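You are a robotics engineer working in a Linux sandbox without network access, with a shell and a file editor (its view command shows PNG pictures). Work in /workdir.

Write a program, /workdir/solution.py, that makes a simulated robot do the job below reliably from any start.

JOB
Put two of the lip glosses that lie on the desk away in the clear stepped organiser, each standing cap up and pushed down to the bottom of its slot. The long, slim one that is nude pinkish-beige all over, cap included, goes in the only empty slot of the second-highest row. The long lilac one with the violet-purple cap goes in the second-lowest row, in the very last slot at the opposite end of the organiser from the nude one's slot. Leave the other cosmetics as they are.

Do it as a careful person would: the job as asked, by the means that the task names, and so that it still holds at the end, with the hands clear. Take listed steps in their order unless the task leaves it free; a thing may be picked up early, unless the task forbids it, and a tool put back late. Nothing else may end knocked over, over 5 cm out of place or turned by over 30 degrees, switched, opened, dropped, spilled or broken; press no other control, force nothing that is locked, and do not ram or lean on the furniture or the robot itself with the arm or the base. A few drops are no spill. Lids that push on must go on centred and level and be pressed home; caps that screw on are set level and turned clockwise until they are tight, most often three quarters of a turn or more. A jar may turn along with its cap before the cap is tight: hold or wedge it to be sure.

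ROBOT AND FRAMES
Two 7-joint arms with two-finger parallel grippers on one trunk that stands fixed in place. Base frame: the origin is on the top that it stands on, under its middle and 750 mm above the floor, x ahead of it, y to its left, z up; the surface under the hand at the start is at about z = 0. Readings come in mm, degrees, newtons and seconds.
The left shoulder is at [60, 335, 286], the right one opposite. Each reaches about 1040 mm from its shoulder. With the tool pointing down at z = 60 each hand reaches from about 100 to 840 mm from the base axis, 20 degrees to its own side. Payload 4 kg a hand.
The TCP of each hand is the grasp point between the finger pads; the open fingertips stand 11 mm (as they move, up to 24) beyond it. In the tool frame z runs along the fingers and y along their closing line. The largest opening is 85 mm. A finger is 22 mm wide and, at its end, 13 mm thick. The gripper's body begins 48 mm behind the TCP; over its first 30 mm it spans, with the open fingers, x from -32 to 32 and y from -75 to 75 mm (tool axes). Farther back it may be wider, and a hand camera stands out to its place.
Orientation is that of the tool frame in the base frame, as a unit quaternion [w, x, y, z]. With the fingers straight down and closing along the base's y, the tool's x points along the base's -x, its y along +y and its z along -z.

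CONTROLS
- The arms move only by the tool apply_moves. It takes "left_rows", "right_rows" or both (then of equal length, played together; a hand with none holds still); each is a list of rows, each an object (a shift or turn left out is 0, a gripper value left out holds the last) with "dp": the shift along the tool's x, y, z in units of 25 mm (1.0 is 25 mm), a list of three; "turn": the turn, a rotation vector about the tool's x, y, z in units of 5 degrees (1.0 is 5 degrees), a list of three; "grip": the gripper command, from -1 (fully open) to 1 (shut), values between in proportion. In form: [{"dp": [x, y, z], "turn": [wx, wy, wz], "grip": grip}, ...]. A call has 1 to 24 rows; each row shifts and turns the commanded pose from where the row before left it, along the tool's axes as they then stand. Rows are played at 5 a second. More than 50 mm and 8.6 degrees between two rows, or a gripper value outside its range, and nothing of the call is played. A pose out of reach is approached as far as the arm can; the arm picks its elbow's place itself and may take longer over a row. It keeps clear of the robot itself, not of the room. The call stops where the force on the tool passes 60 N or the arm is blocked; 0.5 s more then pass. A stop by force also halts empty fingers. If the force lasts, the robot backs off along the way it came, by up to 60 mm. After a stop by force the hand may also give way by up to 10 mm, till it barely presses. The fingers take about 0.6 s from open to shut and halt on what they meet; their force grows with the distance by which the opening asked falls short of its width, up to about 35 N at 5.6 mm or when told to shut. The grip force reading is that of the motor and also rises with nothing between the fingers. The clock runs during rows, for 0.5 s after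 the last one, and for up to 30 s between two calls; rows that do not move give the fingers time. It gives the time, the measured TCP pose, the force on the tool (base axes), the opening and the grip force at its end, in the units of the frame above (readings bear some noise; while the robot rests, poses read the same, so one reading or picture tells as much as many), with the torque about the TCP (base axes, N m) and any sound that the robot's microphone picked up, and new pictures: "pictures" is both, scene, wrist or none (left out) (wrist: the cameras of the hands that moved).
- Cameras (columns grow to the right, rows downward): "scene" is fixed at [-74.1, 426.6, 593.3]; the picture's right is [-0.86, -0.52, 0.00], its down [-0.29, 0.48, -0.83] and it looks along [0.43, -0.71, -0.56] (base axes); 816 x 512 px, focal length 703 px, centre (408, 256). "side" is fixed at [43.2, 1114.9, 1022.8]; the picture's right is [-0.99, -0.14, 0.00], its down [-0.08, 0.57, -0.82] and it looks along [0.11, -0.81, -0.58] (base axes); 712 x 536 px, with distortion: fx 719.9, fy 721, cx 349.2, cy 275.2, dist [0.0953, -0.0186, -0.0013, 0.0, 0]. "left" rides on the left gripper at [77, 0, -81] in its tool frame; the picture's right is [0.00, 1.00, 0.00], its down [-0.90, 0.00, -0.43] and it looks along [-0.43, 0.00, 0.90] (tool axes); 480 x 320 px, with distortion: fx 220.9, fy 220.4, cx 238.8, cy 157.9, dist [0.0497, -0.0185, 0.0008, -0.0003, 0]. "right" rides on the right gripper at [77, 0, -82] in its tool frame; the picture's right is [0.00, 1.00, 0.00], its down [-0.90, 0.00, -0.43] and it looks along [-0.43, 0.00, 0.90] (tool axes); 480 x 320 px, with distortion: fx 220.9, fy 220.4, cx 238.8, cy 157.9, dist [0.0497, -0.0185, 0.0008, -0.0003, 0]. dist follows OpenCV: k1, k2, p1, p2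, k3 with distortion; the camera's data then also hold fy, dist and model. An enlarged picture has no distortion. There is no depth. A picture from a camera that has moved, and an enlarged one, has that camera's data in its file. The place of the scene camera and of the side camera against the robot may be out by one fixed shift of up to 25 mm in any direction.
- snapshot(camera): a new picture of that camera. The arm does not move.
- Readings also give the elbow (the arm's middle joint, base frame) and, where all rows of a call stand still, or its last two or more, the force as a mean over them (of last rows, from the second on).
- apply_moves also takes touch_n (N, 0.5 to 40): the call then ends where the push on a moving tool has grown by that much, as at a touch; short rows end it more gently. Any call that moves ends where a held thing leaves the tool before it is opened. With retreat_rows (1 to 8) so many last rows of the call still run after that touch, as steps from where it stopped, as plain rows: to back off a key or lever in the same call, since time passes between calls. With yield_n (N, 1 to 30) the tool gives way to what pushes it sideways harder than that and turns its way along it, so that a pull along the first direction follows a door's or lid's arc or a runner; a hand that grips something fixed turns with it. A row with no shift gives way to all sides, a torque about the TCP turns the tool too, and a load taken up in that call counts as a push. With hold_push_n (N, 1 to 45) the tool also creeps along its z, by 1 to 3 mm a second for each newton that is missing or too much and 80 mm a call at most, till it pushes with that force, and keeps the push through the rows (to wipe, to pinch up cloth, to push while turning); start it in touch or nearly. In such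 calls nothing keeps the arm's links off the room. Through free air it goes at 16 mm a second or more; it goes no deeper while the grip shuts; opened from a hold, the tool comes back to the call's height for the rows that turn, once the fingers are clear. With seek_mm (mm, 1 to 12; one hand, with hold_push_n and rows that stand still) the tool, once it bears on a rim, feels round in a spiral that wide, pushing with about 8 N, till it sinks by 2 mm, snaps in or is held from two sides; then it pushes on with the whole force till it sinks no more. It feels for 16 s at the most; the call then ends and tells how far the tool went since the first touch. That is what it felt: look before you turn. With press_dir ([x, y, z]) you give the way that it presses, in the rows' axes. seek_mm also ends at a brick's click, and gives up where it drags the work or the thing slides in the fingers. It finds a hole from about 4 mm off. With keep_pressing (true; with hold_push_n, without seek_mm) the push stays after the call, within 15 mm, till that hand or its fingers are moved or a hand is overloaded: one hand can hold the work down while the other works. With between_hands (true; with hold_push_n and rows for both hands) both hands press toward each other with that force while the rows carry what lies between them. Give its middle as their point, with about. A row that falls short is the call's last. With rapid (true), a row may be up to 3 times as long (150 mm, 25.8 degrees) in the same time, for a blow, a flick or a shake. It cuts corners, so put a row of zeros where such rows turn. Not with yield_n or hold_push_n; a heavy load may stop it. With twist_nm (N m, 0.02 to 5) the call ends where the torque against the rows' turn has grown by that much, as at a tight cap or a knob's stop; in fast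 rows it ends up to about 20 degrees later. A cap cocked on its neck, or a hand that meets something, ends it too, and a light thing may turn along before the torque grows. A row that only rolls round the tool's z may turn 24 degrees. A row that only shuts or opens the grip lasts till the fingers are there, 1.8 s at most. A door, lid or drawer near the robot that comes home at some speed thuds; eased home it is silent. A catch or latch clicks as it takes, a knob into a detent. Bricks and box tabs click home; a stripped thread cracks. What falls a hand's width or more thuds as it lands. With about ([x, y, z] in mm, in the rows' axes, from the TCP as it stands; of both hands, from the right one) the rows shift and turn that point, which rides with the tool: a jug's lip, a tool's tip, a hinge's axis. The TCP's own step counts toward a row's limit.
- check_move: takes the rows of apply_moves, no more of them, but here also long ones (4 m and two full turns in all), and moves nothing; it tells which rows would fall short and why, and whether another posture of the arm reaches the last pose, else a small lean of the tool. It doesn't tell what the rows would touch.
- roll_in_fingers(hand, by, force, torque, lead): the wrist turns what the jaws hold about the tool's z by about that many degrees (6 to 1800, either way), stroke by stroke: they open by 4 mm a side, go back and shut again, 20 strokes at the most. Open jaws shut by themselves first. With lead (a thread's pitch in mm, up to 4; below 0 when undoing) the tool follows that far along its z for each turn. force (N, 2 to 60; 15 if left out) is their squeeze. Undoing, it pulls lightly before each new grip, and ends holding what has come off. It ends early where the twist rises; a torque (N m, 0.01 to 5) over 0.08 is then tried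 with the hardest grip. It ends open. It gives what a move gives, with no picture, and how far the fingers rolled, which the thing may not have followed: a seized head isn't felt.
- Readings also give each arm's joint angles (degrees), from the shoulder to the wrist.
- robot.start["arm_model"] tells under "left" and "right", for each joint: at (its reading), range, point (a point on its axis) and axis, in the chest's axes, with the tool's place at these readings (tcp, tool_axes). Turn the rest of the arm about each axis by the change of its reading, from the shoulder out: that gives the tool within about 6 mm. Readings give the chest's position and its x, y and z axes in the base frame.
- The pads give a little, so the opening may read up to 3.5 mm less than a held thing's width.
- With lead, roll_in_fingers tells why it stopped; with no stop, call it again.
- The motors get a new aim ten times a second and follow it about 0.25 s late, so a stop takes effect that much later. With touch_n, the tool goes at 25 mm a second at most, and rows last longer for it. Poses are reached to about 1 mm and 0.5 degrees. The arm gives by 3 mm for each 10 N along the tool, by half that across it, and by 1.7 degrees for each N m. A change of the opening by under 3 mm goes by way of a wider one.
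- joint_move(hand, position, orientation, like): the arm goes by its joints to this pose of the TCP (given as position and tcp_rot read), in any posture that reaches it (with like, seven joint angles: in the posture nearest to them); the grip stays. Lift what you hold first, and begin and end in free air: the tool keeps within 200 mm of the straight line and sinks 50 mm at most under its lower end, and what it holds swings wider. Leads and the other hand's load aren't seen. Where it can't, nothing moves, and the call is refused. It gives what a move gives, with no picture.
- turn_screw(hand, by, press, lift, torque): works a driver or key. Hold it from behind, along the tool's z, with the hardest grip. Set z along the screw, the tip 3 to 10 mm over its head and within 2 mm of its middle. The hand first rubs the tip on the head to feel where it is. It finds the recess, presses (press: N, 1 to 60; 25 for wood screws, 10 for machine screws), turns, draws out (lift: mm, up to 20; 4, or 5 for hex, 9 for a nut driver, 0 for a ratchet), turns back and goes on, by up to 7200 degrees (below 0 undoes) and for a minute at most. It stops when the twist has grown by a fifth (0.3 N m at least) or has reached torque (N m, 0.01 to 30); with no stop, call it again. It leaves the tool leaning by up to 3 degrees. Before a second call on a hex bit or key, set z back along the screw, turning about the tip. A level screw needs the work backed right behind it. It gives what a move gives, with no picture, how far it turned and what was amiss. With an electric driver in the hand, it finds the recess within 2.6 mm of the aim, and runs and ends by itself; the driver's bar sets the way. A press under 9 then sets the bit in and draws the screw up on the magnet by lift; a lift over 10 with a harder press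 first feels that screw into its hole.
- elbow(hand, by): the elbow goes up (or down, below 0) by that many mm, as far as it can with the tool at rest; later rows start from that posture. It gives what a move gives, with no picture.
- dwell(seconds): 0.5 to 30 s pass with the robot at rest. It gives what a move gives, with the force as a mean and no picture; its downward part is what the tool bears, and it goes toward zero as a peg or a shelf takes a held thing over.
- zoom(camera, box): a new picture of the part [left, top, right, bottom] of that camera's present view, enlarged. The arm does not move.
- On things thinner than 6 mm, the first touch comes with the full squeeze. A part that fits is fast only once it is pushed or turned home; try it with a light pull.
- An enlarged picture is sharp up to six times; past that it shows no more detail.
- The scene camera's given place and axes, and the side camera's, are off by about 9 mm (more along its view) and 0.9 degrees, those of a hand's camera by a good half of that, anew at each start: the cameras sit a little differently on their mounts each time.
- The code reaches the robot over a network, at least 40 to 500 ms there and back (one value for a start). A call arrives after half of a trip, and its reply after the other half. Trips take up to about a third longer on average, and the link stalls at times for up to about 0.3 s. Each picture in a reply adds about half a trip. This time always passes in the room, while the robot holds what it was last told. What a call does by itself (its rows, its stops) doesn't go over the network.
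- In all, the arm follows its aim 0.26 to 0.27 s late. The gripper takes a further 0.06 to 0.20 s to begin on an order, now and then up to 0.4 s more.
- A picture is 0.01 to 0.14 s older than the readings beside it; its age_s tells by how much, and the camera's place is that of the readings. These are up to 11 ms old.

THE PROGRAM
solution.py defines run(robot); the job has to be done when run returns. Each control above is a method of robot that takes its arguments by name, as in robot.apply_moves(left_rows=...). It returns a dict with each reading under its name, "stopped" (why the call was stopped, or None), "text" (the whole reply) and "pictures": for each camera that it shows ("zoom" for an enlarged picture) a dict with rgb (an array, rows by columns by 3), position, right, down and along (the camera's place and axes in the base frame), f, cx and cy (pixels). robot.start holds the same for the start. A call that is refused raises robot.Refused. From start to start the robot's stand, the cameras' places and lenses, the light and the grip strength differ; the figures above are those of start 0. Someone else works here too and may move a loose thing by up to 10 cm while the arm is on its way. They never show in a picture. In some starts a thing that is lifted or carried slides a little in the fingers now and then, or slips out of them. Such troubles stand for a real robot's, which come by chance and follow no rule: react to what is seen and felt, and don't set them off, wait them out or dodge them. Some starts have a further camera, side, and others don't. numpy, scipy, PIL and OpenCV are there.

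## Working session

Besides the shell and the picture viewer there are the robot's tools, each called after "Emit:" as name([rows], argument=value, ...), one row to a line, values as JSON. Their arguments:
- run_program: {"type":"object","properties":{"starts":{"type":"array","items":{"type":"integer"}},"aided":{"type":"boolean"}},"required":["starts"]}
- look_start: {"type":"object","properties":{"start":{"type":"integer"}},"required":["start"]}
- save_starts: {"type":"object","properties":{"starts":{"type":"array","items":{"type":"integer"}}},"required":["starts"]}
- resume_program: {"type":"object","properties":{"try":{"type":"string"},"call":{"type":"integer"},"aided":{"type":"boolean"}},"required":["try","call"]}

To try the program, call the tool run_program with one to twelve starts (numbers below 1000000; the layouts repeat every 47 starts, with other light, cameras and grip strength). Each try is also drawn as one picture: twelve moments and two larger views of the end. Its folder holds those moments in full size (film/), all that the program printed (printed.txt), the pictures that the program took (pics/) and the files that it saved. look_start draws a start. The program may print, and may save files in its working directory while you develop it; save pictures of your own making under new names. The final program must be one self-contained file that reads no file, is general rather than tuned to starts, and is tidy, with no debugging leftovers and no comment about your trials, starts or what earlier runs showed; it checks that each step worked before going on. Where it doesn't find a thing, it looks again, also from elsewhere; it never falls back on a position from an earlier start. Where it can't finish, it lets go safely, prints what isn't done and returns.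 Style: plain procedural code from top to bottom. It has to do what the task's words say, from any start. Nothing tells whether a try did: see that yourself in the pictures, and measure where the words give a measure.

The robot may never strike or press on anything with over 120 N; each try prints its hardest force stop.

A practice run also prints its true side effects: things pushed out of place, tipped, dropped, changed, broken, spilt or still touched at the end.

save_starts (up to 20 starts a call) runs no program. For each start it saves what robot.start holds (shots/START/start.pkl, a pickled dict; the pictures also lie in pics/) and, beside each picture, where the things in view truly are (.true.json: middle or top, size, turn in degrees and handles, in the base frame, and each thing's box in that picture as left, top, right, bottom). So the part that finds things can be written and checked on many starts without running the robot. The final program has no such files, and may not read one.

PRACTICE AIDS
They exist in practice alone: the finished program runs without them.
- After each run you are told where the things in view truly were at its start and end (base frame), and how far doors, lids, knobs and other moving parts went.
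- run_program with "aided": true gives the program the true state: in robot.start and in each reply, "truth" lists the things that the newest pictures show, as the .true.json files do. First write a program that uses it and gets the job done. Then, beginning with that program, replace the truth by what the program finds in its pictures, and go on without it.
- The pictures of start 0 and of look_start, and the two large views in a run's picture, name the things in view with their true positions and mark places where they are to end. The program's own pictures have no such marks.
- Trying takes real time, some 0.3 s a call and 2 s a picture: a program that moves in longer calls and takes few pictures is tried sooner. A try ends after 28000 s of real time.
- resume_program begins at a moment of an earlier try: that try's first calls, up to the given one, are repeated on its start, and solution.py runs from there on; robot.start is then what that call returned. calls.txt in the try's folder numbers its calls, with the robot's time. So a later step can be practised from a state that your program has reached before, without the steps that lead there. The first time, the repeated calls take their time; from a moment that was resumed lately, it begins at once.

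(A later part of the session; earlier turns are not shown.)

```bash
cd /workdir; cat dev/p4_arms.py
```

```text
# ---------------------------------------------------------------- the arms
# "bot" keeps the robot, its latest readings, the cameras' calibration, the organiser's pose,
# the open spot of desk, the grips that were blocked, and the gloss's pose in the hand that has it.
# A hand's pose is the TCP's position and the matrix whose columns are the tool's axes.

def pose_of(bot, hand):
    w, x, y, z = bot.now[hand + "_tcp_rot"]
    return np.array(bot.now[hand + "_position"], float), Rotation.from_quat([x, y, z, w]).as_matrix()


def lean_and_yaw(hand, axes):
    """Tool axes as a lean from straight down (a rotation vector) and a yaw that suits the wrist."""
    lean = rotation_vector(turn_onto(-UP, axes[:, 2]))
    yaw = heading(-(turn(lean, -1) @ axes)[:, 0])
    return np.append(lean, wrapped(yaw - EASY_YAW * SIDE[hand]) + EASY_YAW * SIDE[hand])


def foremost(position, axes):
    """The greatest x that the wrist, the gripper's body or the camera comes to."""
    return position[0] + max(75 - WRIST * axes[0, 2], 80, 45 + axes[0] @ CAMERA_AT)


def in_reach(hand, position, axes):
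    to_wrist = (position - WRIST * axes[:, 2]) * (1, SIDE[hand], 1) - SHOULDER
    yaw = lean_and_yaw(hand, axes)[3] * SIDE[hand]
    return (262 < np.linalg.norm(to_wrist) < 690 and foremost(position, axes) < WALL_X
            and abs(yaw - EASY_YAW) < 140 and yaw > heading(to_wrist) - 15)


def way_between(hand, start, end, step, about):
    """Poses from start to end; the point "about" of the tool frame goes straight."""
    angles = [lean_and_yaw(hand, axes) for _, axes in (start, end)]
    points = [position + axes @ about for position, axes in (start, end)]
    change = angles[1] - angles[0]
    degrees = np.linalg.norm(change[:3]) + abs(change[3])
    length = np.linalg.norm(points[1] - points[0]) + np.radians(degrees) * np.linalg.norm(about)
    poses = []
    for share in np.linspace(0, 1, 2 + int(max(length / step, degrees / 7))):
        angle = angles[0] + share * change
        axes = turn(angle[:3], 1) @ pointing_down(angle[3])
        poses.append((points[0] + share * (points[1] - points[0]) - axes @ about, axes))
    return poses


def play(bot, hand, rows, touch=None):
    """Play rows; True if a touch ended them. Any other stop is a setback."""
    for first in range(0, len(rows), 24):
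        options = {"touch_n": touch} if touch else {}
        bot.now = bot.robot.apply_moves(**{hand + "_rows": rows[first:first + 24]}, **options)
        for holder in list(bot.held):
            if bot.now[holder + "_gripper_width"] < 6:
                del bot.held[holder]
                raise Setback("it slipped out of the fingers")
        if touch and "as much as was asked" in (bot.now["stopped"] or ""):
            return True
        if bot.now["stopped"]:
            raise Setback(bot.now["stopped"])
    return False


def move(bot, hand, position, axes, step=40.0, touch=None, about=(0.0, 0.0, 0.0)):
    """Move straight, by step mm a row, and come to rest; True if a touch ended the move."""
    if foremost(position, axes) > max(WALL_X, foremost(*pose_of(bot, hand))) + 10:
        raise Setback("the wall is in the way")
    poses = way_between(hand, pose_of(bot, hand), (position, axes), step, np.array(about))
    rows = [dict(dp=(a.T @ (q - p) / 25).tolist(), turn=(rotation_vector(a.T @ b) / 5).tolist())
            for (p, a), (q, b) in zip(poses, poses[1:])]
    if play(bot, hand, rows + [dict(dp=[0, 0, 0])], touch):
        return True
    if np.linalg.norm(pose_of(bot, hand)[0] - position) > 15:
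        raise Setback(f"the {hand} hand fell short of its aim")
    return False


def settle(bot, hand, position, axes):
    """Take out what a move has left of its way."""
    for _ in range(2):
        reached, reached_axes = pose_of(bot, hand)
        if np.linalg.norm(reached - position) > 1.3 or np.linalg.norm(rotation_vector(reached_axes.T @ axes)) > 0.5:
            move(bot, hand, position, axes)


def withdraw(bot, hand):
    """Draw an empty hand back along its fingers, then up above everything."""
    position, axes = pose_of(bot, hand)
    if position[2] < CLEAR_Z - 10:
        position = position - 50 * axes[:, 2]
        move(bot, hand, position, axes, 12.0)
    if position[2] < CLEAR_Z - 10:
        move(bot, hand, np.append(position[:2], CLEAR_Z), axes)


def mend_posture(bot, hand):
    """Swing an elbow back out that is on the inner side, where the joints run out of range."""
    angles = bot.now[hand + "_joint angles"]
    if angles[1] > 0 and angles[2] < 15:
        return
    (x, y, z), axes = pose_of(bot, hand)
    for place in ((x, y, max(z, PARKING[2])), (min(x, PARKING[0]), y, max(z, PARKING[2]))):
        move(bot, hand, np.array(place), axes, 25.0)
    play(bot, hand, [dict(turn=[0, 0, -SIDE[hand] * angles[6] / 75])] * 15)
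    with suppress(bot.robot.Refused):
        bot.now = bot.robot.elbow(hand=hand, by=300)
    with suppress(bot.robot.Refused):
        bot.now = bot.robot.joint_move(hand=hand, position=bot.now[hand + "_position"],
                                       orientation=bot.now[hand + "_tcp_rot"], like=EASY_POSTURE)


def travel(bot, hand, position, axes):
    """Take an empty hand over everything to a pose, or to the place above it if it is low."""
    withdraw(bot, hand)
    mend_posture(bot, hand)
    move(bot, hand, np.append(position[:2], max(position[2], CLEAR_Z)), axes)


def park(bot, hand):
    position = PARKING * (1, SIDE[hand], 1)
    if np.linalg.norm(pose_of(bot, hand)[0] - position) > 20:
        travel(bot, hand, position, pointing_down(0))


def open_to(bot, hand, width):
    bot.held.pop(hand, None)
    if abs(bot.now[hand + "_gripper_width"] - width) > 1:
        play(bot, hand, [dict(grip=1 - width / 42.5)])


def shut_on(bot, hand, radius, held):
    """Shut the fingers, check that they hold a thing of this radius, and note its pose in them."""
    play(bot, hand, [dict(grip=1.0), dict(grip=1.0)])
    width = bot.now[hand + "_gripper_width"]
    if not -3.5 < width - 2 * radius < 3.0:
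        open_to(bot, hand, min(max(width, 2 * radius) + 6, 85))
        raise Setback(f"the fingers shut to {width:.1f} mm")
    bot.held[hand] = held


def to_tool(pose, foot, axis):
    return (foot - pose[0]) @ pose[1], axis @ pose[1]


def from_tool(pose, foot, axis):
    return pose[0] + pose[1] @ foot, pose[1] @ axis


# ---------------------------------------------------------------- looking

def camera_pose(at, target, yaw):
    """The hand's pose that puts its camera at a place, looking at the target."""
    along = unit(target - at)
    down = unit(level(yaw) - (level(yaw) @ along) * along)
    axes = np.stack([np.cross(down, along), down, along], axis=1) @ CAMERA_AXES.T
    return at - axes @ CAMERA_AT, axes


def aim_camera(bot, hand, at, target, yaw):
    """Take the hand's camera to a place, or as near to it as the wall allows, looking at the target."""
    while foremost(*camera_pose(at, target, yaw)) > WALL_X:
        at = at - 5 * level(0)
    travel(bot, hand, *camera_pose(at, target, yaw))


def enlarge(bot, hand, points=None, margin=15.0):
    """A picture from the hand's camera: its whole view, or the part round the points."""
    middle, half = np.array([240.0, 160.0]), np.array([240.0, 160.0])
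    if points is not None:
        position, axes = pose_of(bot, hand)
        camera = dict(position=position + axes @ CAMERA_AT, axes=axes @ CAMERA_AXES, f=224.0, centre=middle)
        around = margin * np.concatenate([np.eye(3), -np.eye(3)])
        pixels = project(corrected(camera, bot.mount[hand]), (points[:, None] + around).reshape(-1, 3))
        low, high = pixels.min(axis=0), pixels.max(axis=0)
        half = half * np.clip(((high - low) / 2 / half).max(), 0.25, 1.0)
        middle = np.clip((low + high) / 2, half, 2 * middle - half)
    box = np.round(np.concatenate([middle - half, middle + half])).astype(int).tolist()
    return bot.robot.zoom(camera=hand, box=box)["pictures"]["zoom"]


def shoot(bot, hand, points=None, margin=15.0):
    return corrected(read_picture(enlarge(bot, hand, points, margin), bot.grey[hand]), bot.mount[hand])


def rack_corners(rack):
    return rim_point(rack, [0, 0, COLUMNS, COLUMNS], [0, ROWS, 0, ROWS])


def surveys(bot):
    """Wide views of the desk from the left hand, one place after another."""
    park(bot, "right")
    open_to(bot, "left", 85)
    beside = 60.0 if bot.rack is None else bot.rack[1] + 130
    for x, y in ((310, beside), (310, beside - 200), (330, beside + 170), (250, beside - 60)):
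        aim_camera(bot, "left", np.array([x, y, 400.0]), np.array([x + 80.0, y, 0.0]), 0)
        yield shoot(bot, "left")


def search_rack(bot):
    """Likely poses of the organiser, each guessed from a wide view and checked in an enlarged one."""
    headings = np.arange(-180, 180, 3)
    for wide in surveys(bot):
        guess = find_rack(wide, wide["position"] + (70, 0, 0), (150, 220), headings, True)[0]
        rack, share, _ = find_rack(shoot(bot, "left", rack_corners(guess), 40.0), guess, (55, 55), headings, True)
        if share > 0.35:
            yield rack


def calibrate(bot, hand, rack):
    """Fit the camera's mounting error and the organiser's pose to four views of the rim."""
    park(bot, OTHER[hand])
    middle, side = np.append(rack[:2], 40.0), SIDE[hand]
    pictures = []
    for offset, aside, yaw in (((-110, 0, 260), 0, 0), ((-60, -90, 270), 0, 80),
                               ((-50, 110, 270), 0, -15), ((-50, 120, 290), 1, 0)):
        at = middle + turn(UP, rack[2]) @ (np.array(offset) * (1, side, 1))
        aim_camera(bot, hand, at, at * (1, 1, 0) if aside else middle, yaw * side)
        pictures.append(enlarge(bot, hand, rack_corners(rack), 30.0))
    grey = commonest_tint([read_picture(picture) for picture in pictures])
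    shots = [read_picture(picture, grey) for picture in pictures]
    traces = [find_rack(shot, rack, (45, 45), rack[2] + np.arange(-6, 7, 2), True)[2] for shot in shots]
    mount, rack, share = fit_rim(shots, rack, traces, True)
    if share < 0.7:
        return None
    bot.mount[hand], bot.grey[hand], bot.rack = mount, grey, rack
    return [corrected(shot, mount) for shot in shots]


def find_slots(bot):
    """Calibrate both cameras; return the nude's and the lilac's slot as (column, row)."""
    for rack in search_rack(bot):
        shots = calibrate(bot, "left", rack)
        if shots and calibrate(bot, "right", bot.rack):
            colours = [slot_colour(shots, bot.rack, column, 2) for column in range(COLUMNS)]
            column = int(np.argmin(colours))
            if colours[column] < 0.6 * sorted(colours)[1]:
                return (column, 2), (0 if column >= COLUMNS / 2 else COLUMNS - 1, 1)
    raise Setback("the organiser and its empty slot were not found")


def follow_rack(bot, shot):
    """Bring the organiser's pose up to date from a shot; False if the shot doesn't show it."""
    _, rack, share = fit_rim([shot], bot.rack, [trace_rim(shot, bot.rack, 4.0)], False)
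    if share < 0.8:
        other, other_share, _ = find_rack(shot, bot.rack, (110, 110), bot.rack[2] + np.arange(-42, 43, 3), False)
        rack, share = (other, other_share) if other_share > share else (rack, share)
    if share > 0.5:
        bot.rack = rack
    return share > 0.5


def view_rack(bot, hand):
    """Look where the organiser is now, also from farther off if it has been moved."""
    park(bot, OTHER[hand])
    for height, margin in ((260, 20.0), (330, 120.0)):
        middle = np.append(bot.rack[:2], 40.0)
        aim_camera(bot, hand, middle - 80 * level(bot.rack[2]) + height * UP, middle, 0)
        if follow_rack(bot, shoot(bot, hand, rack_corners(bot.rack), margin)):
            return
    raise Setback("the organiser is not to be seen")


def view_lying(bot, gloss, middle, direction):
    """Two close views of a place, from either side: the shots and the gloss's pose, or None."""
    def places(yaw):
        return [np.append(middle[:2], 325.0) + aside * level(heading(direction) + 120) - 10 * level(yaw)
                for aside in (50, -50)]

    def awkwardness(yaw):
        return (abs(level(yaw) @ direction) + max(yaw - 110, 0) / 30
                + 3 * sum(not in_reach("left", *camera_pose(at, middle, yaw)) for at in places(yaw)))

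    yaw, shots = min(range(-15, 180, 5), key=awkwardness), []
    for at in places(yaw):
        aim_camera(bot, "left", at, middle, yaw)
        shots.append(shoot(bot, "left", middle + np.array([[-45.0], [45.0]]) * direction, 55.0))
    for candidate in lying_candidates(shots[1], gloss, middle[0] + np.array([-90, 90]), middle[1] + np.array([-90, 90])):
        pose = fit_lying(shots, gloss, *candidate)
        if pose:
            return shots, *pose
    return None


def locate(bot, gloss):
    """Search the desk: the wide shot, the close shot, and the gloss's foot and axis."""
    for wide in surveys(bot):
        x, y = wide["position"][:2]
        for candidate in lying_candidates(wide, gloss, (x - 200, x + 280), (y - 380, y + 380)):
            found = view_lying(bot, gloss, *candidate)
            if found:
                return wide, *found
    raise Setback("it was not found")


def view_standing(bot, gloss, slot):
    """Two views of the organiser from its low side: the gloss's pose if it is in a slot, else None."""
    view_rack(bot, "right")
    open_to(bot, "right", 85)
    middle, shots = np.append(bot.rack[:2], 60.0), []
    corners = rim_point(bot.rack, [0, 0, COLUMNS, COLUMNS], [0, 3, 0, 3])
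    for angle in bot.rack[2] + np.array([25.0, -25.0]):
        aim_camera(bot, "right", middle - 190 * level(angle) + 205 * UP, middle, angle)
        shots.append(shoot(bot, "right", np.concatenate([corners, corners + 80 * UP])))
    return fit_standing(shots, gloss, bot.rack, list({slot, *product(range(COLUMNS), (0, 1))}))


def measure_held(bot, gloss, hand, hidden):
    """Bring the pose of the gloss in a hand up to date, from both hand cameras.

    The fingers hide the stretch of it that is given from the pads. If it is not where it
    was, wider pictures are searched for any way that it may have swung or slid.
    """
    pose = pose_of(bot, hand)
    pads, closing = pose[0] + pose[1] @ PADS, pose[1][:, 1]
    foot, axis = from_tool(pose, *bot.held[hand])
    swings = np.array([turn(closing, angle) @ axis for angle in range(-88, 89, 4)])
    slides = floor_grid((-6, gloss["length"] + 7), (-8, 9), 4.0, 0.0).reshape(-1, 3)
    for margin in (20.0, 90.0):
        shots = [shoot(bot, camera, ends_of(gloss, foot, axis), margin) for camera in (hand, OTHER[hand])]
        guess = (foot, axis)
        if margin > 20:
            feet = [pads - along * swing + across * np.cross(swing, closing)
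                    for swing in swings for along, across, _ in slides]
            guess = best_shown(shots, gloss, np.array(feet), np.repeat(swings, len(slides), axis=0))
        *seen, share, marks = fit_gloss(shots, gloss, *guess, lambda *at: (ends_of(gloss, *at) - pads) @ closing,
                                        13.0, (pads - guess[0]) @ guess[1] + np.array(hidden))
        if share > 0.45 and marks > 0.8:
            bot.held[hand] = to_tool(pose, *seen)
            return
    raise Setback("it is not to be seen in the fingers")
```

```bash
cd /workdir; cat dev/p5_plan.py; cat dev/p6_job.py
```

```text
# ---------------------------------------------------------------- choosing grips and places

def clutter(shot, grid):
    """0 to 1 over a level grid: how much the picture looks like a thing rather than bare desk."""
    pixels = project(shot, grid)
    light, tint = sample(shot["light"], pixels), sample(shot["tint"], pixels)
    sharp, soft = (np.hypot(*(gaussian_filter(light, sigma, order=order) for order in ((1, 0), (0, 1))))
                   for sigma in (1.0, 3.75))
    edges = np.clip(((sharp - soft) - 0.015) / 0.03, 0, 1)
    colours = np.clip((np.linalg.norm(tint, axis=2) - 0.13) / 0.1, 0, 1)
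    return np.nan_to_num(np.maximum(edges, colours), nan=1.0)


def off_gloss(gloss, foot, axis, points):
    """How far the points are from the gloss's surface."""
    along = np.clip((points - foot) @ axis, 0, gloss["length"])
    return np.linalg.norm(points - foot - along[..., None] * axis, axis=-1) - radius_at(gloss, along)


def raised(shots, grid):
    """0 to 1 over a 0.5 mm grid on the desk: how much two views differ. Flat shadows don't."""
    a, b = (np.dstack([sample(shot["light"], project(shot, grid)), 2 * sample(shot["tint"], project(shot, grid))])
            for shot in shots)
    difference = gaussian_filter(np.nan_to_num(a - b), (1.5, 1.5, 0))
    shading = np.median(difference, axis=(0, 1))
    for sigma, width in ((50, 0.15), (25, 0.06), (16, 0.04)):
        flat = np.exp(-((difference - shading) ** 2).sum(axis=2, keepdims=True) / width ** 2) + 1e-6
        shading = gaussian_filter(flat * difference, (sigma, sigma, 0)) / gaussian_filter(flat, (sigma, sigma, 0))
    return np.clip((np.linalg.norm(difference - shading, axis=2) - 0.06) / 0.08, 0, 1)


def depth_in_things(shots, grid, gloss, foot, axis):
    """Over a 0.5 mm grid on the desk: how far inside the gloss's neighbours; below 0 outside them."""
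    things = (raised(shots, grid) > 0.5) & (off_gloss(gloss, foot * (1, 1, 0), unit(axis * (1, 1, 0)), grid) > 4)
    things = distance_transform_edt(binary_fill_holes(distance_transform_edt(~things) < 4)) > 4
    return (distance_transform_edt(things) - distance_transform_edt(~things)) / 2 - 2.5    # parallax widens them


def room_by_rack(rack, points):
    """Level distance from points to what reaches their height of the organiser and its contents."""
    along, back = in_rack_axes(rack, points)
    front = np.interp(points[..., 2], RIM_Z[:3], (-2 * PITCH, -PITCH, 0))
    gaps = np.array([np.abs(along) - 3 * PITCH, np.maximum(front - back, back - 2 * PITCH)]) - 1
    room = np.hypot(*np.maximum(gaps, 0)) + np.minimum(gaps.max(axis=0), 0)
    return np.where(points[..., 2] > TALLEST + 10, np.inf, room)


def finger_prints(opening):
    """Points all over both fingertips, in the tool frame."""
    tip = floor_grid((-11, 11.1), (opening / 2, opening / 2 + 13.1), 1.0, TIP).reshape(-1, 3)
    return np.concatenate([tip, tip * (1, -1, 1)])


def hand_outline():
    """Points under the linkage, the body, the camera and the wrist, with a margin, in the tool frame."""
    parts = [((-20, 21), (-60, 61), -10.0), ((-40, 41), (-80, 81), -45.0), ((40, 111), (-40, 41), -55.0)]
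    parts += [((-50, 51), (-50, 51), z) for z in (-110.0, -170.0, -230.0)]
    return np.concatenate([floor_grid(x, y, 10.0, z).reshape(-1, 3) for x, y, z in parts])


def grip_pose(gloss, foot, axis, station, yaw, aside, lean):
    """The hand's pose to grip a lying gloss so far from its foot, from above or leaning along it."""
    axes = pointing_down(yaw) @ turn((0, 1, 0), lean)
    tips = foot + station * axis + aside * axes[:, 1]
    tips[2] = max(tips[2] - radius_at(gloss, station) - 2, 0) + 11 * abs(axes[2, 0]) + 1.5
    return tips - TIP * axes[:, 2], axes


def has_room(bot, hand, position, axes, outline):
    """Whether a hand reaches a pose and is clear of the organiser and of what lies on the desk."""
    points = position + outline @ axes.T
    return in_reach(hand, position, axes) and points[:, 2].min() > 22 and room_by_rack(bot.rack, points).min() > 0


def choose_grip(bot, gloss, shots, foot, axis):
    """A firm grip for the left hand with the fingers on bare desk, and whether it can offer the cap."""
    step, length = 0.5, gloss["length"]
    corner = (foot + length / 2 * axis)[:2] - 100
    grid = floor_grid((corner[0], corner[0] + 200), (corner[1], corner[1] + 200), step, 0.0)
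    depth = depth_in_things(shots, grid, gloss, foot, axis)
    outline, choices = hand_outline(), []
    stations = np.concatenate([np.arange(-5, 5), np.arange(5, length - 5, 2), length + np.arange(-4, 6)])
    for lean in (0, 15, -15, 30, -30, 45, -45):
        if choices and min(choices)[0] < 1.5 + abs(lean) / 12:
            break
        for station, twist, aside, flip in product(stations, (-4, 0, 4), (-1.8, 0, 1.8), (0, 180)):
            grip = (station, heading(axis) + twist + flip, aside, lean)
            position, axes = grip_pose(gloss, foot, axis, *grip)
            if not has_room(bot, "left", position, axes, outline):
                continue
            tips = position + finger_prints(2 * radius_at(gloss, station) + 6) @ axes.T
            room = room_by_rack(bot.rack, tips).min()
            i, j = np.round((tips[:, :2] - corner) / step).astype(int).T
            gripped = min(station + 11, length - station + 11, 22)
            offers_cap = flip and not lean and 63 <= length - station <= 68
            cost = (12 * (depth[i, j] > 0).mean() + np.interp(depth[i, j].max(), (-4, 0.5, 4), (0, 0.8, 4))
                    + 0.2 * max(5 - room, 0) ** 2 + 14 / (gripped - 4) + 0.008 * abs(station - length / 2)
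                    + 0.04 * abs(twist) + 0.25 * abs(aside) + abs(lean) / 12
                    + 0.3 * ((axes[:, 0] @ axis) * (length / 2 - station) > 0) - offers_cap
                    + sum(3 * np.exp(-np.sum((position - place)[:2] ** 2) / 25) for place in bot.blocked))
            if room > 0.5 and (gripped == 22 or not lean):
                choices.append((cost, grip, offers_cap))
    if not choices:
        raise Setback("the fingers have no room round it")
    return min(choices)[1:]


def choose_spot(bot, gloss, wide, foot, axis):
    """The barest stretch of desk near the organiser, halfway between the shoulders' reach and the wall."""
    step = 2.0
    grid = floor_grid((200, 620), (-450, 600), step, 0.0)
    things = clutter(wide, grid) * (off_gloss(gloss, foot, axis, grid) > 15)
    room = room_by_rack(bot.rack, grid)
    cost = gaussian_filter(np.maximum(things, room < 0), 45 / step) + 0.00015 * room
    suitable = (np.abs(grid[..., 0] - 400) <= 20) & (room > 170) & (grid[..., 1] > bot.rack[1]) & (grid[..., 1] < 400)
    if not suitable.any():
        raise Setback("there is no open desk to lay it on")
    return grid[suitable][cost[suitable].argmin()]


def choose_laying(bot, hand, gloss):
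    """The hand's pose that sets its gloss on the open spot with the least fall, the cap pointing ahead."""
    ends, outline, choices = ends_of(gloss, *bot.held[hand]), hand_outline(), []
    for yaw, lean in product(range(0, 360, 15), range(-70, 71, 5)):
        axes = pointing_down(yaw) @ turn((0, 1, 0), lean)
        heights = ends @ axes[2] - gloss["radii"][::2]
        height = 0.5 - min(heights.min(), (finger_prints(0) @ axes[2]).min() - 1.5)
        position = np.append((bot.spot - axes @ ends.mean(axis=0))[:2], height)
        if has_room(bot, hand, position, axes, outline):
            cost = height + heights.max() + 0.15 * abs(lean) - 5 * axes[0] @ bot.held[hand][1]
            choices.append((cost, position, axes))
    if not choices:
        raise Setback("the hand has no room to lay it down")
    return min(choices, key=lambda choice: choice[0])[1:]


def choose_route(bot, hand, gloss, end):
    """Poses that take a held gloss to the end pose past the organiser: straight, by a corner or over it."""
    foot, axis = bot.held[hand]
    line = foot + np.linspace(0, gloss["length"], 13)[:, None] * axis
    points, start = np.concatenate([line, hand_outline()]), pose_of(bot, hand)

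    def room(position, axes):
        return room_by_rack(bot.rack, position + points @ axes.T).min()

    def aloft(position, axes):
        return position + max(TALLEST + 25 - (position + points @ axes.T)[:, 2].min(), 0) * UP, axes

    corners = [(start[0] + share * np.array(way) * (end[0] - start[0]), start[1])
               for share in (1.0, 0.7, 0.5, 0.35) for way in ((0, 1, 0), (1, 0, 0))]
    least = min(room(*start) - 1, room(*end) - 1, 15)
    for route in [[end]] + [[corner, end] for corner in corners]:
        way = [pose for a, b in zip([start] + route, route) for pose in way_between(hand, a, b, 10.0, line[6])]
        if all(room(*pose) >= least for pose in way) and all(in_reach(hand, *pose) for pose in route[:-1]):
            return route
    return [aloft(*start), aloft(*end), end]


# ---------------------------------------------------------------- the steps

def middle_in_hand(bot, hand, gloss):
    return ends_of(gloss, *bot.held[hand]).mean(axis=0)


def carry(bot, hand, gloss, position, axes, touch=None):
    for pose in choose_route(bot, hand, gloss, (position, axes)):
        if move(bot, hand, *pose, 25.0, touch, middle_in_hand(bot, hand, gloss)):
            raise Setback("it met something on its way")


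def pick_up(bot, gloss, foot, axis, grip):
    """Grip a lying gloss with the left hand and lift it over the other lying things."""
    position, axes = grip_pose(gloss, foot, axis, *grip)
    station, radius, known = grip[0], radius_at(gloss, grip[0]), ends_of(gloss, foot, axis)
    travel(bot, "left", position, axes)
    open_to(bot, "left", 2 * radius + 6)
    if move(bot, "left", position + 45 * UP, axes, 25.0, touch=3):
        bot.blocked.append(position)
        raise Setback("the hand met something on its way down")
    settle(bot, "left", position + 45 * UP, axes)

    seen = fit_gloss([shoot(bot, "left", known)], gloss, foot, axis,
                     lambda *pose: 5 * (ends_of(gloss, *pose) - known)[:, 2], 7.0)
    if seen[2] < 0.4 or np.linalg.norm(ends_of(gloss, *seen[:2]) - known, axis=1).max() > 5:
        raise Setback("it no longer lies where it was seen")

    for height in (24, 12, 0):
        touched = move(bot, "left", position + height * UP, axes, 3.0, touch=min(3 + 2 * len(bot.blocked), 9))
        if touched and pose_of(bot, "left")[0][2] > position[2] + radius - 4:
            bot.blocked.append(position)
            raise Setback("a finger came down on something")
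    pose = pose_of(bot, "left")
    gripped, held_axis = (vector * (1, 0, 1) for vector in to_tool(pose, foot + station * axis, axis))
    shut_on(bot, "left", radius, (gripped - station * unit(held_axis), unit(held_axis)))
    move(bot, "left", pose[0] + LIFT * UP, axes, 10.0)


def lay_down(bot, hand, gloss):
    """Lay the held gloss on the open spot and open the fingers."""
    position, axes = choose_laying(bot, hand, gloss)
    middle = ends_of(gloss, *from_tool(pose_of(bot, hand), *bot.held[hand])).mean(axis=0)
    above = max(middle[2] - (position + axes @ middle_in_hand(bot, hand, gloss))[2], LIFT)
    carry(bot, hand, gloss, position + above * UP, axes)
    move(bot, hand, position, axes, 4.0, touch=5)
    open_to(bot, hand, 2 * gloss["radii"][2] + 12)


def end_on_pose(gloss, foot, axis, back):
    """The right hand's pose that has the cap end on between its fingers, or so far short of it."""
    axes = turn_onto(-UP, -axis) @ pointing_down(0)
    return foot + (gloss["length"] - gloss["cap_grip"] + TIP + back) * axis, axes


def take_cap(bot, gloss, foot, axis):
    """Slide the right hand's open fingers over the cap and shut them."""
    for back, step in ((gloss["cap_grip"] + 12, 10.0), (0, 3.0)):
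        if move(bot, "right", *end_on_pose(gloss, foot, axis, back), step, touch=2.5):
            raise Setback("the right hand met something before its fingers were round the cap")
        settle(bot, "right", *end_on_pose(gloss, foot, axis, back))
    shut_on(bot, "right", gloss["radii"][2], (np.array([0.0, 0.0, gloss["length"] - gloss["cap_grip"] + TIP]), -UP))


def take_from_desk(bot, gloss):
    """Pick the gloss up by its body with the left hand, first bringing it out to open desk if need be."""
    wide, close, foot, axis = locate(bot, gloss)
    bot.spot = choose_spot(bot, gloss, wide, foot, axis)
    grip, offers_cap = choose_grip(bot, gloss, close, foot, axis)
    if not offers_cap:
        pick_up(bot, gloss, foot, axis, grip)
        lay_down(bot, "left", gloss)
        found = view_lying(bot, gloss, bot.spot, level(0))
        if not found:
            raise Setback("it does not lie where it was laid")
        close, foot, axis = found
        grip, offers_cap = choose_grip(bot, gloss, close, foot, axis)
    if not offers_cap:
        raise Setback("its body cannot be gripped where it was laid")
    pick_up(bot, gloss, foot, axis, grip)


def pass_over(bot, gloss):
    """The left hand offers the cap over the open spot; the right hand takes it and the left draws back."""
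    offer = turn(level(0), -45) @ pointing_down(90)
    carry(bot, "left", gloss, bot.spot + 110 * UP - offer @ middle_in_hand(bot, "left", gloss), offer)
    foot, axis = from_tool(pose_of(bot, "left"), *bot.held["left"])
    travel(bot, "right", *end_on_pose(gloss, foot, axis, 140))
    open_to(bot, "right", 2 * gloss["radii"][2] + 16)
    move(bot, "right", *end_on_pose(gloss, foot, axis, 60), 25.0)
    measure_held(bot, gloss, "left", (-30, 14))
    seen_foot, seen_axis = from_tool(pose_of(bot, "left"), *bot.held["left"])
    if seen_axis @ axis < np.cos(np.radians(14)) or abs((seen_foot - foot) @ axis) > 15:
        raise Setback("it has shifted too far in the fingers")
    take_cap(bot, gloss, seen_foot, seen_axis)
    open_to(bot, "left", 2 * gloss["radii"][2] + 16)
    position, axes = pose_of(bot, "left")
    move(bot, "left", position - 120 * axes[:, 2], axes, 20.0)


def take_from_slot(bot, gloss, foot, axis):
    """Draw a gloss that stands badly, or in a wrong slot, out by its cap."""
    travel(bot, "right", *end_on_pose(gloss, foot, axis, 60))
    open_to(bot, "right", 2 * gloss["radii"][2] + 8)
    take_cap(bot, gloss, foot, axis)
    move(bot, "right", *end_on_pose(gloss, foot, axis, (RIM_Z[3] + 10 - foot[2]) / axis[2]), 6.0)


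def upright_pose(bot, foot):
    """The right hand's pose that holds its gloss upright with the foot at a point."""
    held_foot, held_axis = bot.held["right"]
    axes = pointing_down(bot.rack[2])
    axes = turn_onto(axes @ held_axis, UP) @ axes
    return foot - axes @ held_foot, axes


def bring_before_slot(bot, gloss, column, height):
    """Carry the gloss upright along the organiser's low rows to the slot's column."""
    along = in_rack_axes(bot.rack, pose_of(bot, "right")[0])[0] / PITCH + COLUMNS / 2
    for place, touch in ((np.clip(along, -2.5, COLUMNS + 2.5), None), (column + 0.5, 3)):
        carry(bot, "right", gloss, *upright_pose(bot, np.append(rim_point(bot.rack, place, 1.0)[:2], height)), touch)
        if not follow_rack(bot, shoot(bot, "right", rack_corners(bot.rack), 20.0)):
            raise Setback("the organiser is not where it was")
    middle = ends_of(gloss, *from_tool(pose_of(bot, "right"), *bot.held["right"])).mean(axis=0)
    aim_camera(bot, "left", middle + (0, 215, 180), middle, 90)
    open_to(bot, "left", 85)


def stand_in_slot(bot, gloss, slot):
    """Lower the gloss into its slot until it presses on the bottom, and let go."""
    column, row = slot
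    height = RIM_Z[row + 1] + 12
    for _ in range(3):
        bring_before_slot(bot, gloss, column, height)
        measure_held(bot, gloss, "right", (-15, 30))
        floor = slot_floor(bot.rack, column, row)
        above = upright_pose(bot, np.append(floor[:2], height))
        if move(bot, "right", *above, 5.0, touch=2.5):
            continue
        settle(bot, "right", *above)
        for depth, step in ((RIM_Z[row] - floor[2] - 8, 3.0), (6, 3.0), (-8, 1.0)):
            if move(bot, "right", *upright_pose(bot, floor + depth * UP), step, touch=2.5):
                if from_tool(pose_of(bot, "right"), *bot.held["right"])[0][2] < floor[2] + 8:
                    open_to(bot, "right", 2 * gloss["radii"][2] + 7)
                    return
                break
        move(bot, "right", *above, 10.0)
    raise Setback("it would not go down into its slot")


def seated(bot, foot, axis, slot):
    """Whether a pose is upright on the bottom of the slot."""
    offset = foot - slot_floor(bot.rack, *slot)
    return np.linalg.norm(offset[:2]) < 11 and offset[2] < 4 and axis[2] > np.cos(np.radians(10))


def recover(bot, gloss):
    """After a setback: draw back the empty hands and lay down what is still held."""
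    if len(bot.held) == 2:
        open_to(bot, "right", 2 * gloss["radii"][2] + 16)
    for hand in SIDE:
        if hand not in bot.held:
            if bot.now[hand + "_gripper_width"] < 6:
                open_to(bot, hand, 2 * gloss["radii"][2] + 6)
            withdraw(bot, hand)
    for hand in list(bot.held):
        park(bot, OTHER[hand])
        foot, axis = from_tool(pose_of(bot, hand), *bot.held[hand])
        if room_by_rack(bot.rack, foot) < 0:
            position, axes = pose_of(bot, hand)
            move(bot, hand, position + max(RIM_Z[-1] - foot[2], 0) * UP, axes, 6.0)
        mend_posture(bot, hand)
        lay_down(bot, hand, gloss)


def put_away(bot, gloss, slot):
    """Work on one gloss until it is seen seated in its slot; False if that does not come about."""
    bot.blocked = []
    for attempt in range(ATTEMPTS + 1):
        try:
            recover(bot, gloss)
            standing = view_standing(bot, gloss, slot) if attempt else view_rack(bot, "left")
            if standing and seated(bot, *standing, slot):
                return True
            if attempt == ATTEMPTS:
                break
            if standing:
                take_from_slot(bot, gloss, *standing)
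            else:
                take_from_desk(bot, gloss)
                pass_over(bot, gloss)
            stand_in_slot(bot, gloss, slot)
        except (Setback, bot.robot.Refused) as setback:
            print(f"Setback with the {gloss['name']}: {setback}")
    return False


def clear_hands(bot):
    """Set down whatever a hand still holds right below it, and park both hands."""
    for hand in SIDE:
        try:
            if hand in bot.held:
                position, axes = pose_of(bot, hand)
                move(bot, hand, np.append(position[:2], TIP), axes, 5.0, touch=3)
                open_to(bot, hand, bot.now[hand + "_gripper_width"] + 8)
            park(bot, hand)
        except (Setback, bot.robot.Refused) as setback:
            print(f"The {hand} hand is not parked: {setback}")


def run(robot):
    bot = SimpleNamespace(robot=robot, now=robot.start, rack=None, spot=None, blocked=[], held={},
                          mount=dict(left=np.zeros(6), right=np.zeros(6)), grey=dict(left=(0, 0), right=(0, 0)))
    try:
        slots = find_slots(bot)
    except (Setback, robot.Refused) as setback:
        print(f"Not done: neither gloss is put away; {setback}.")
        clear_hands(bot)
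        return
    for gloss, slot in zip((NUDE, LILAC), slots):
        done = put_away(bot, gloss, slot)
        print(f"The {gloss['name']} stands in its slot." if done else f"Not done: the {gloss['name']} is not in its slot.")
        clear_hands(bot)
```

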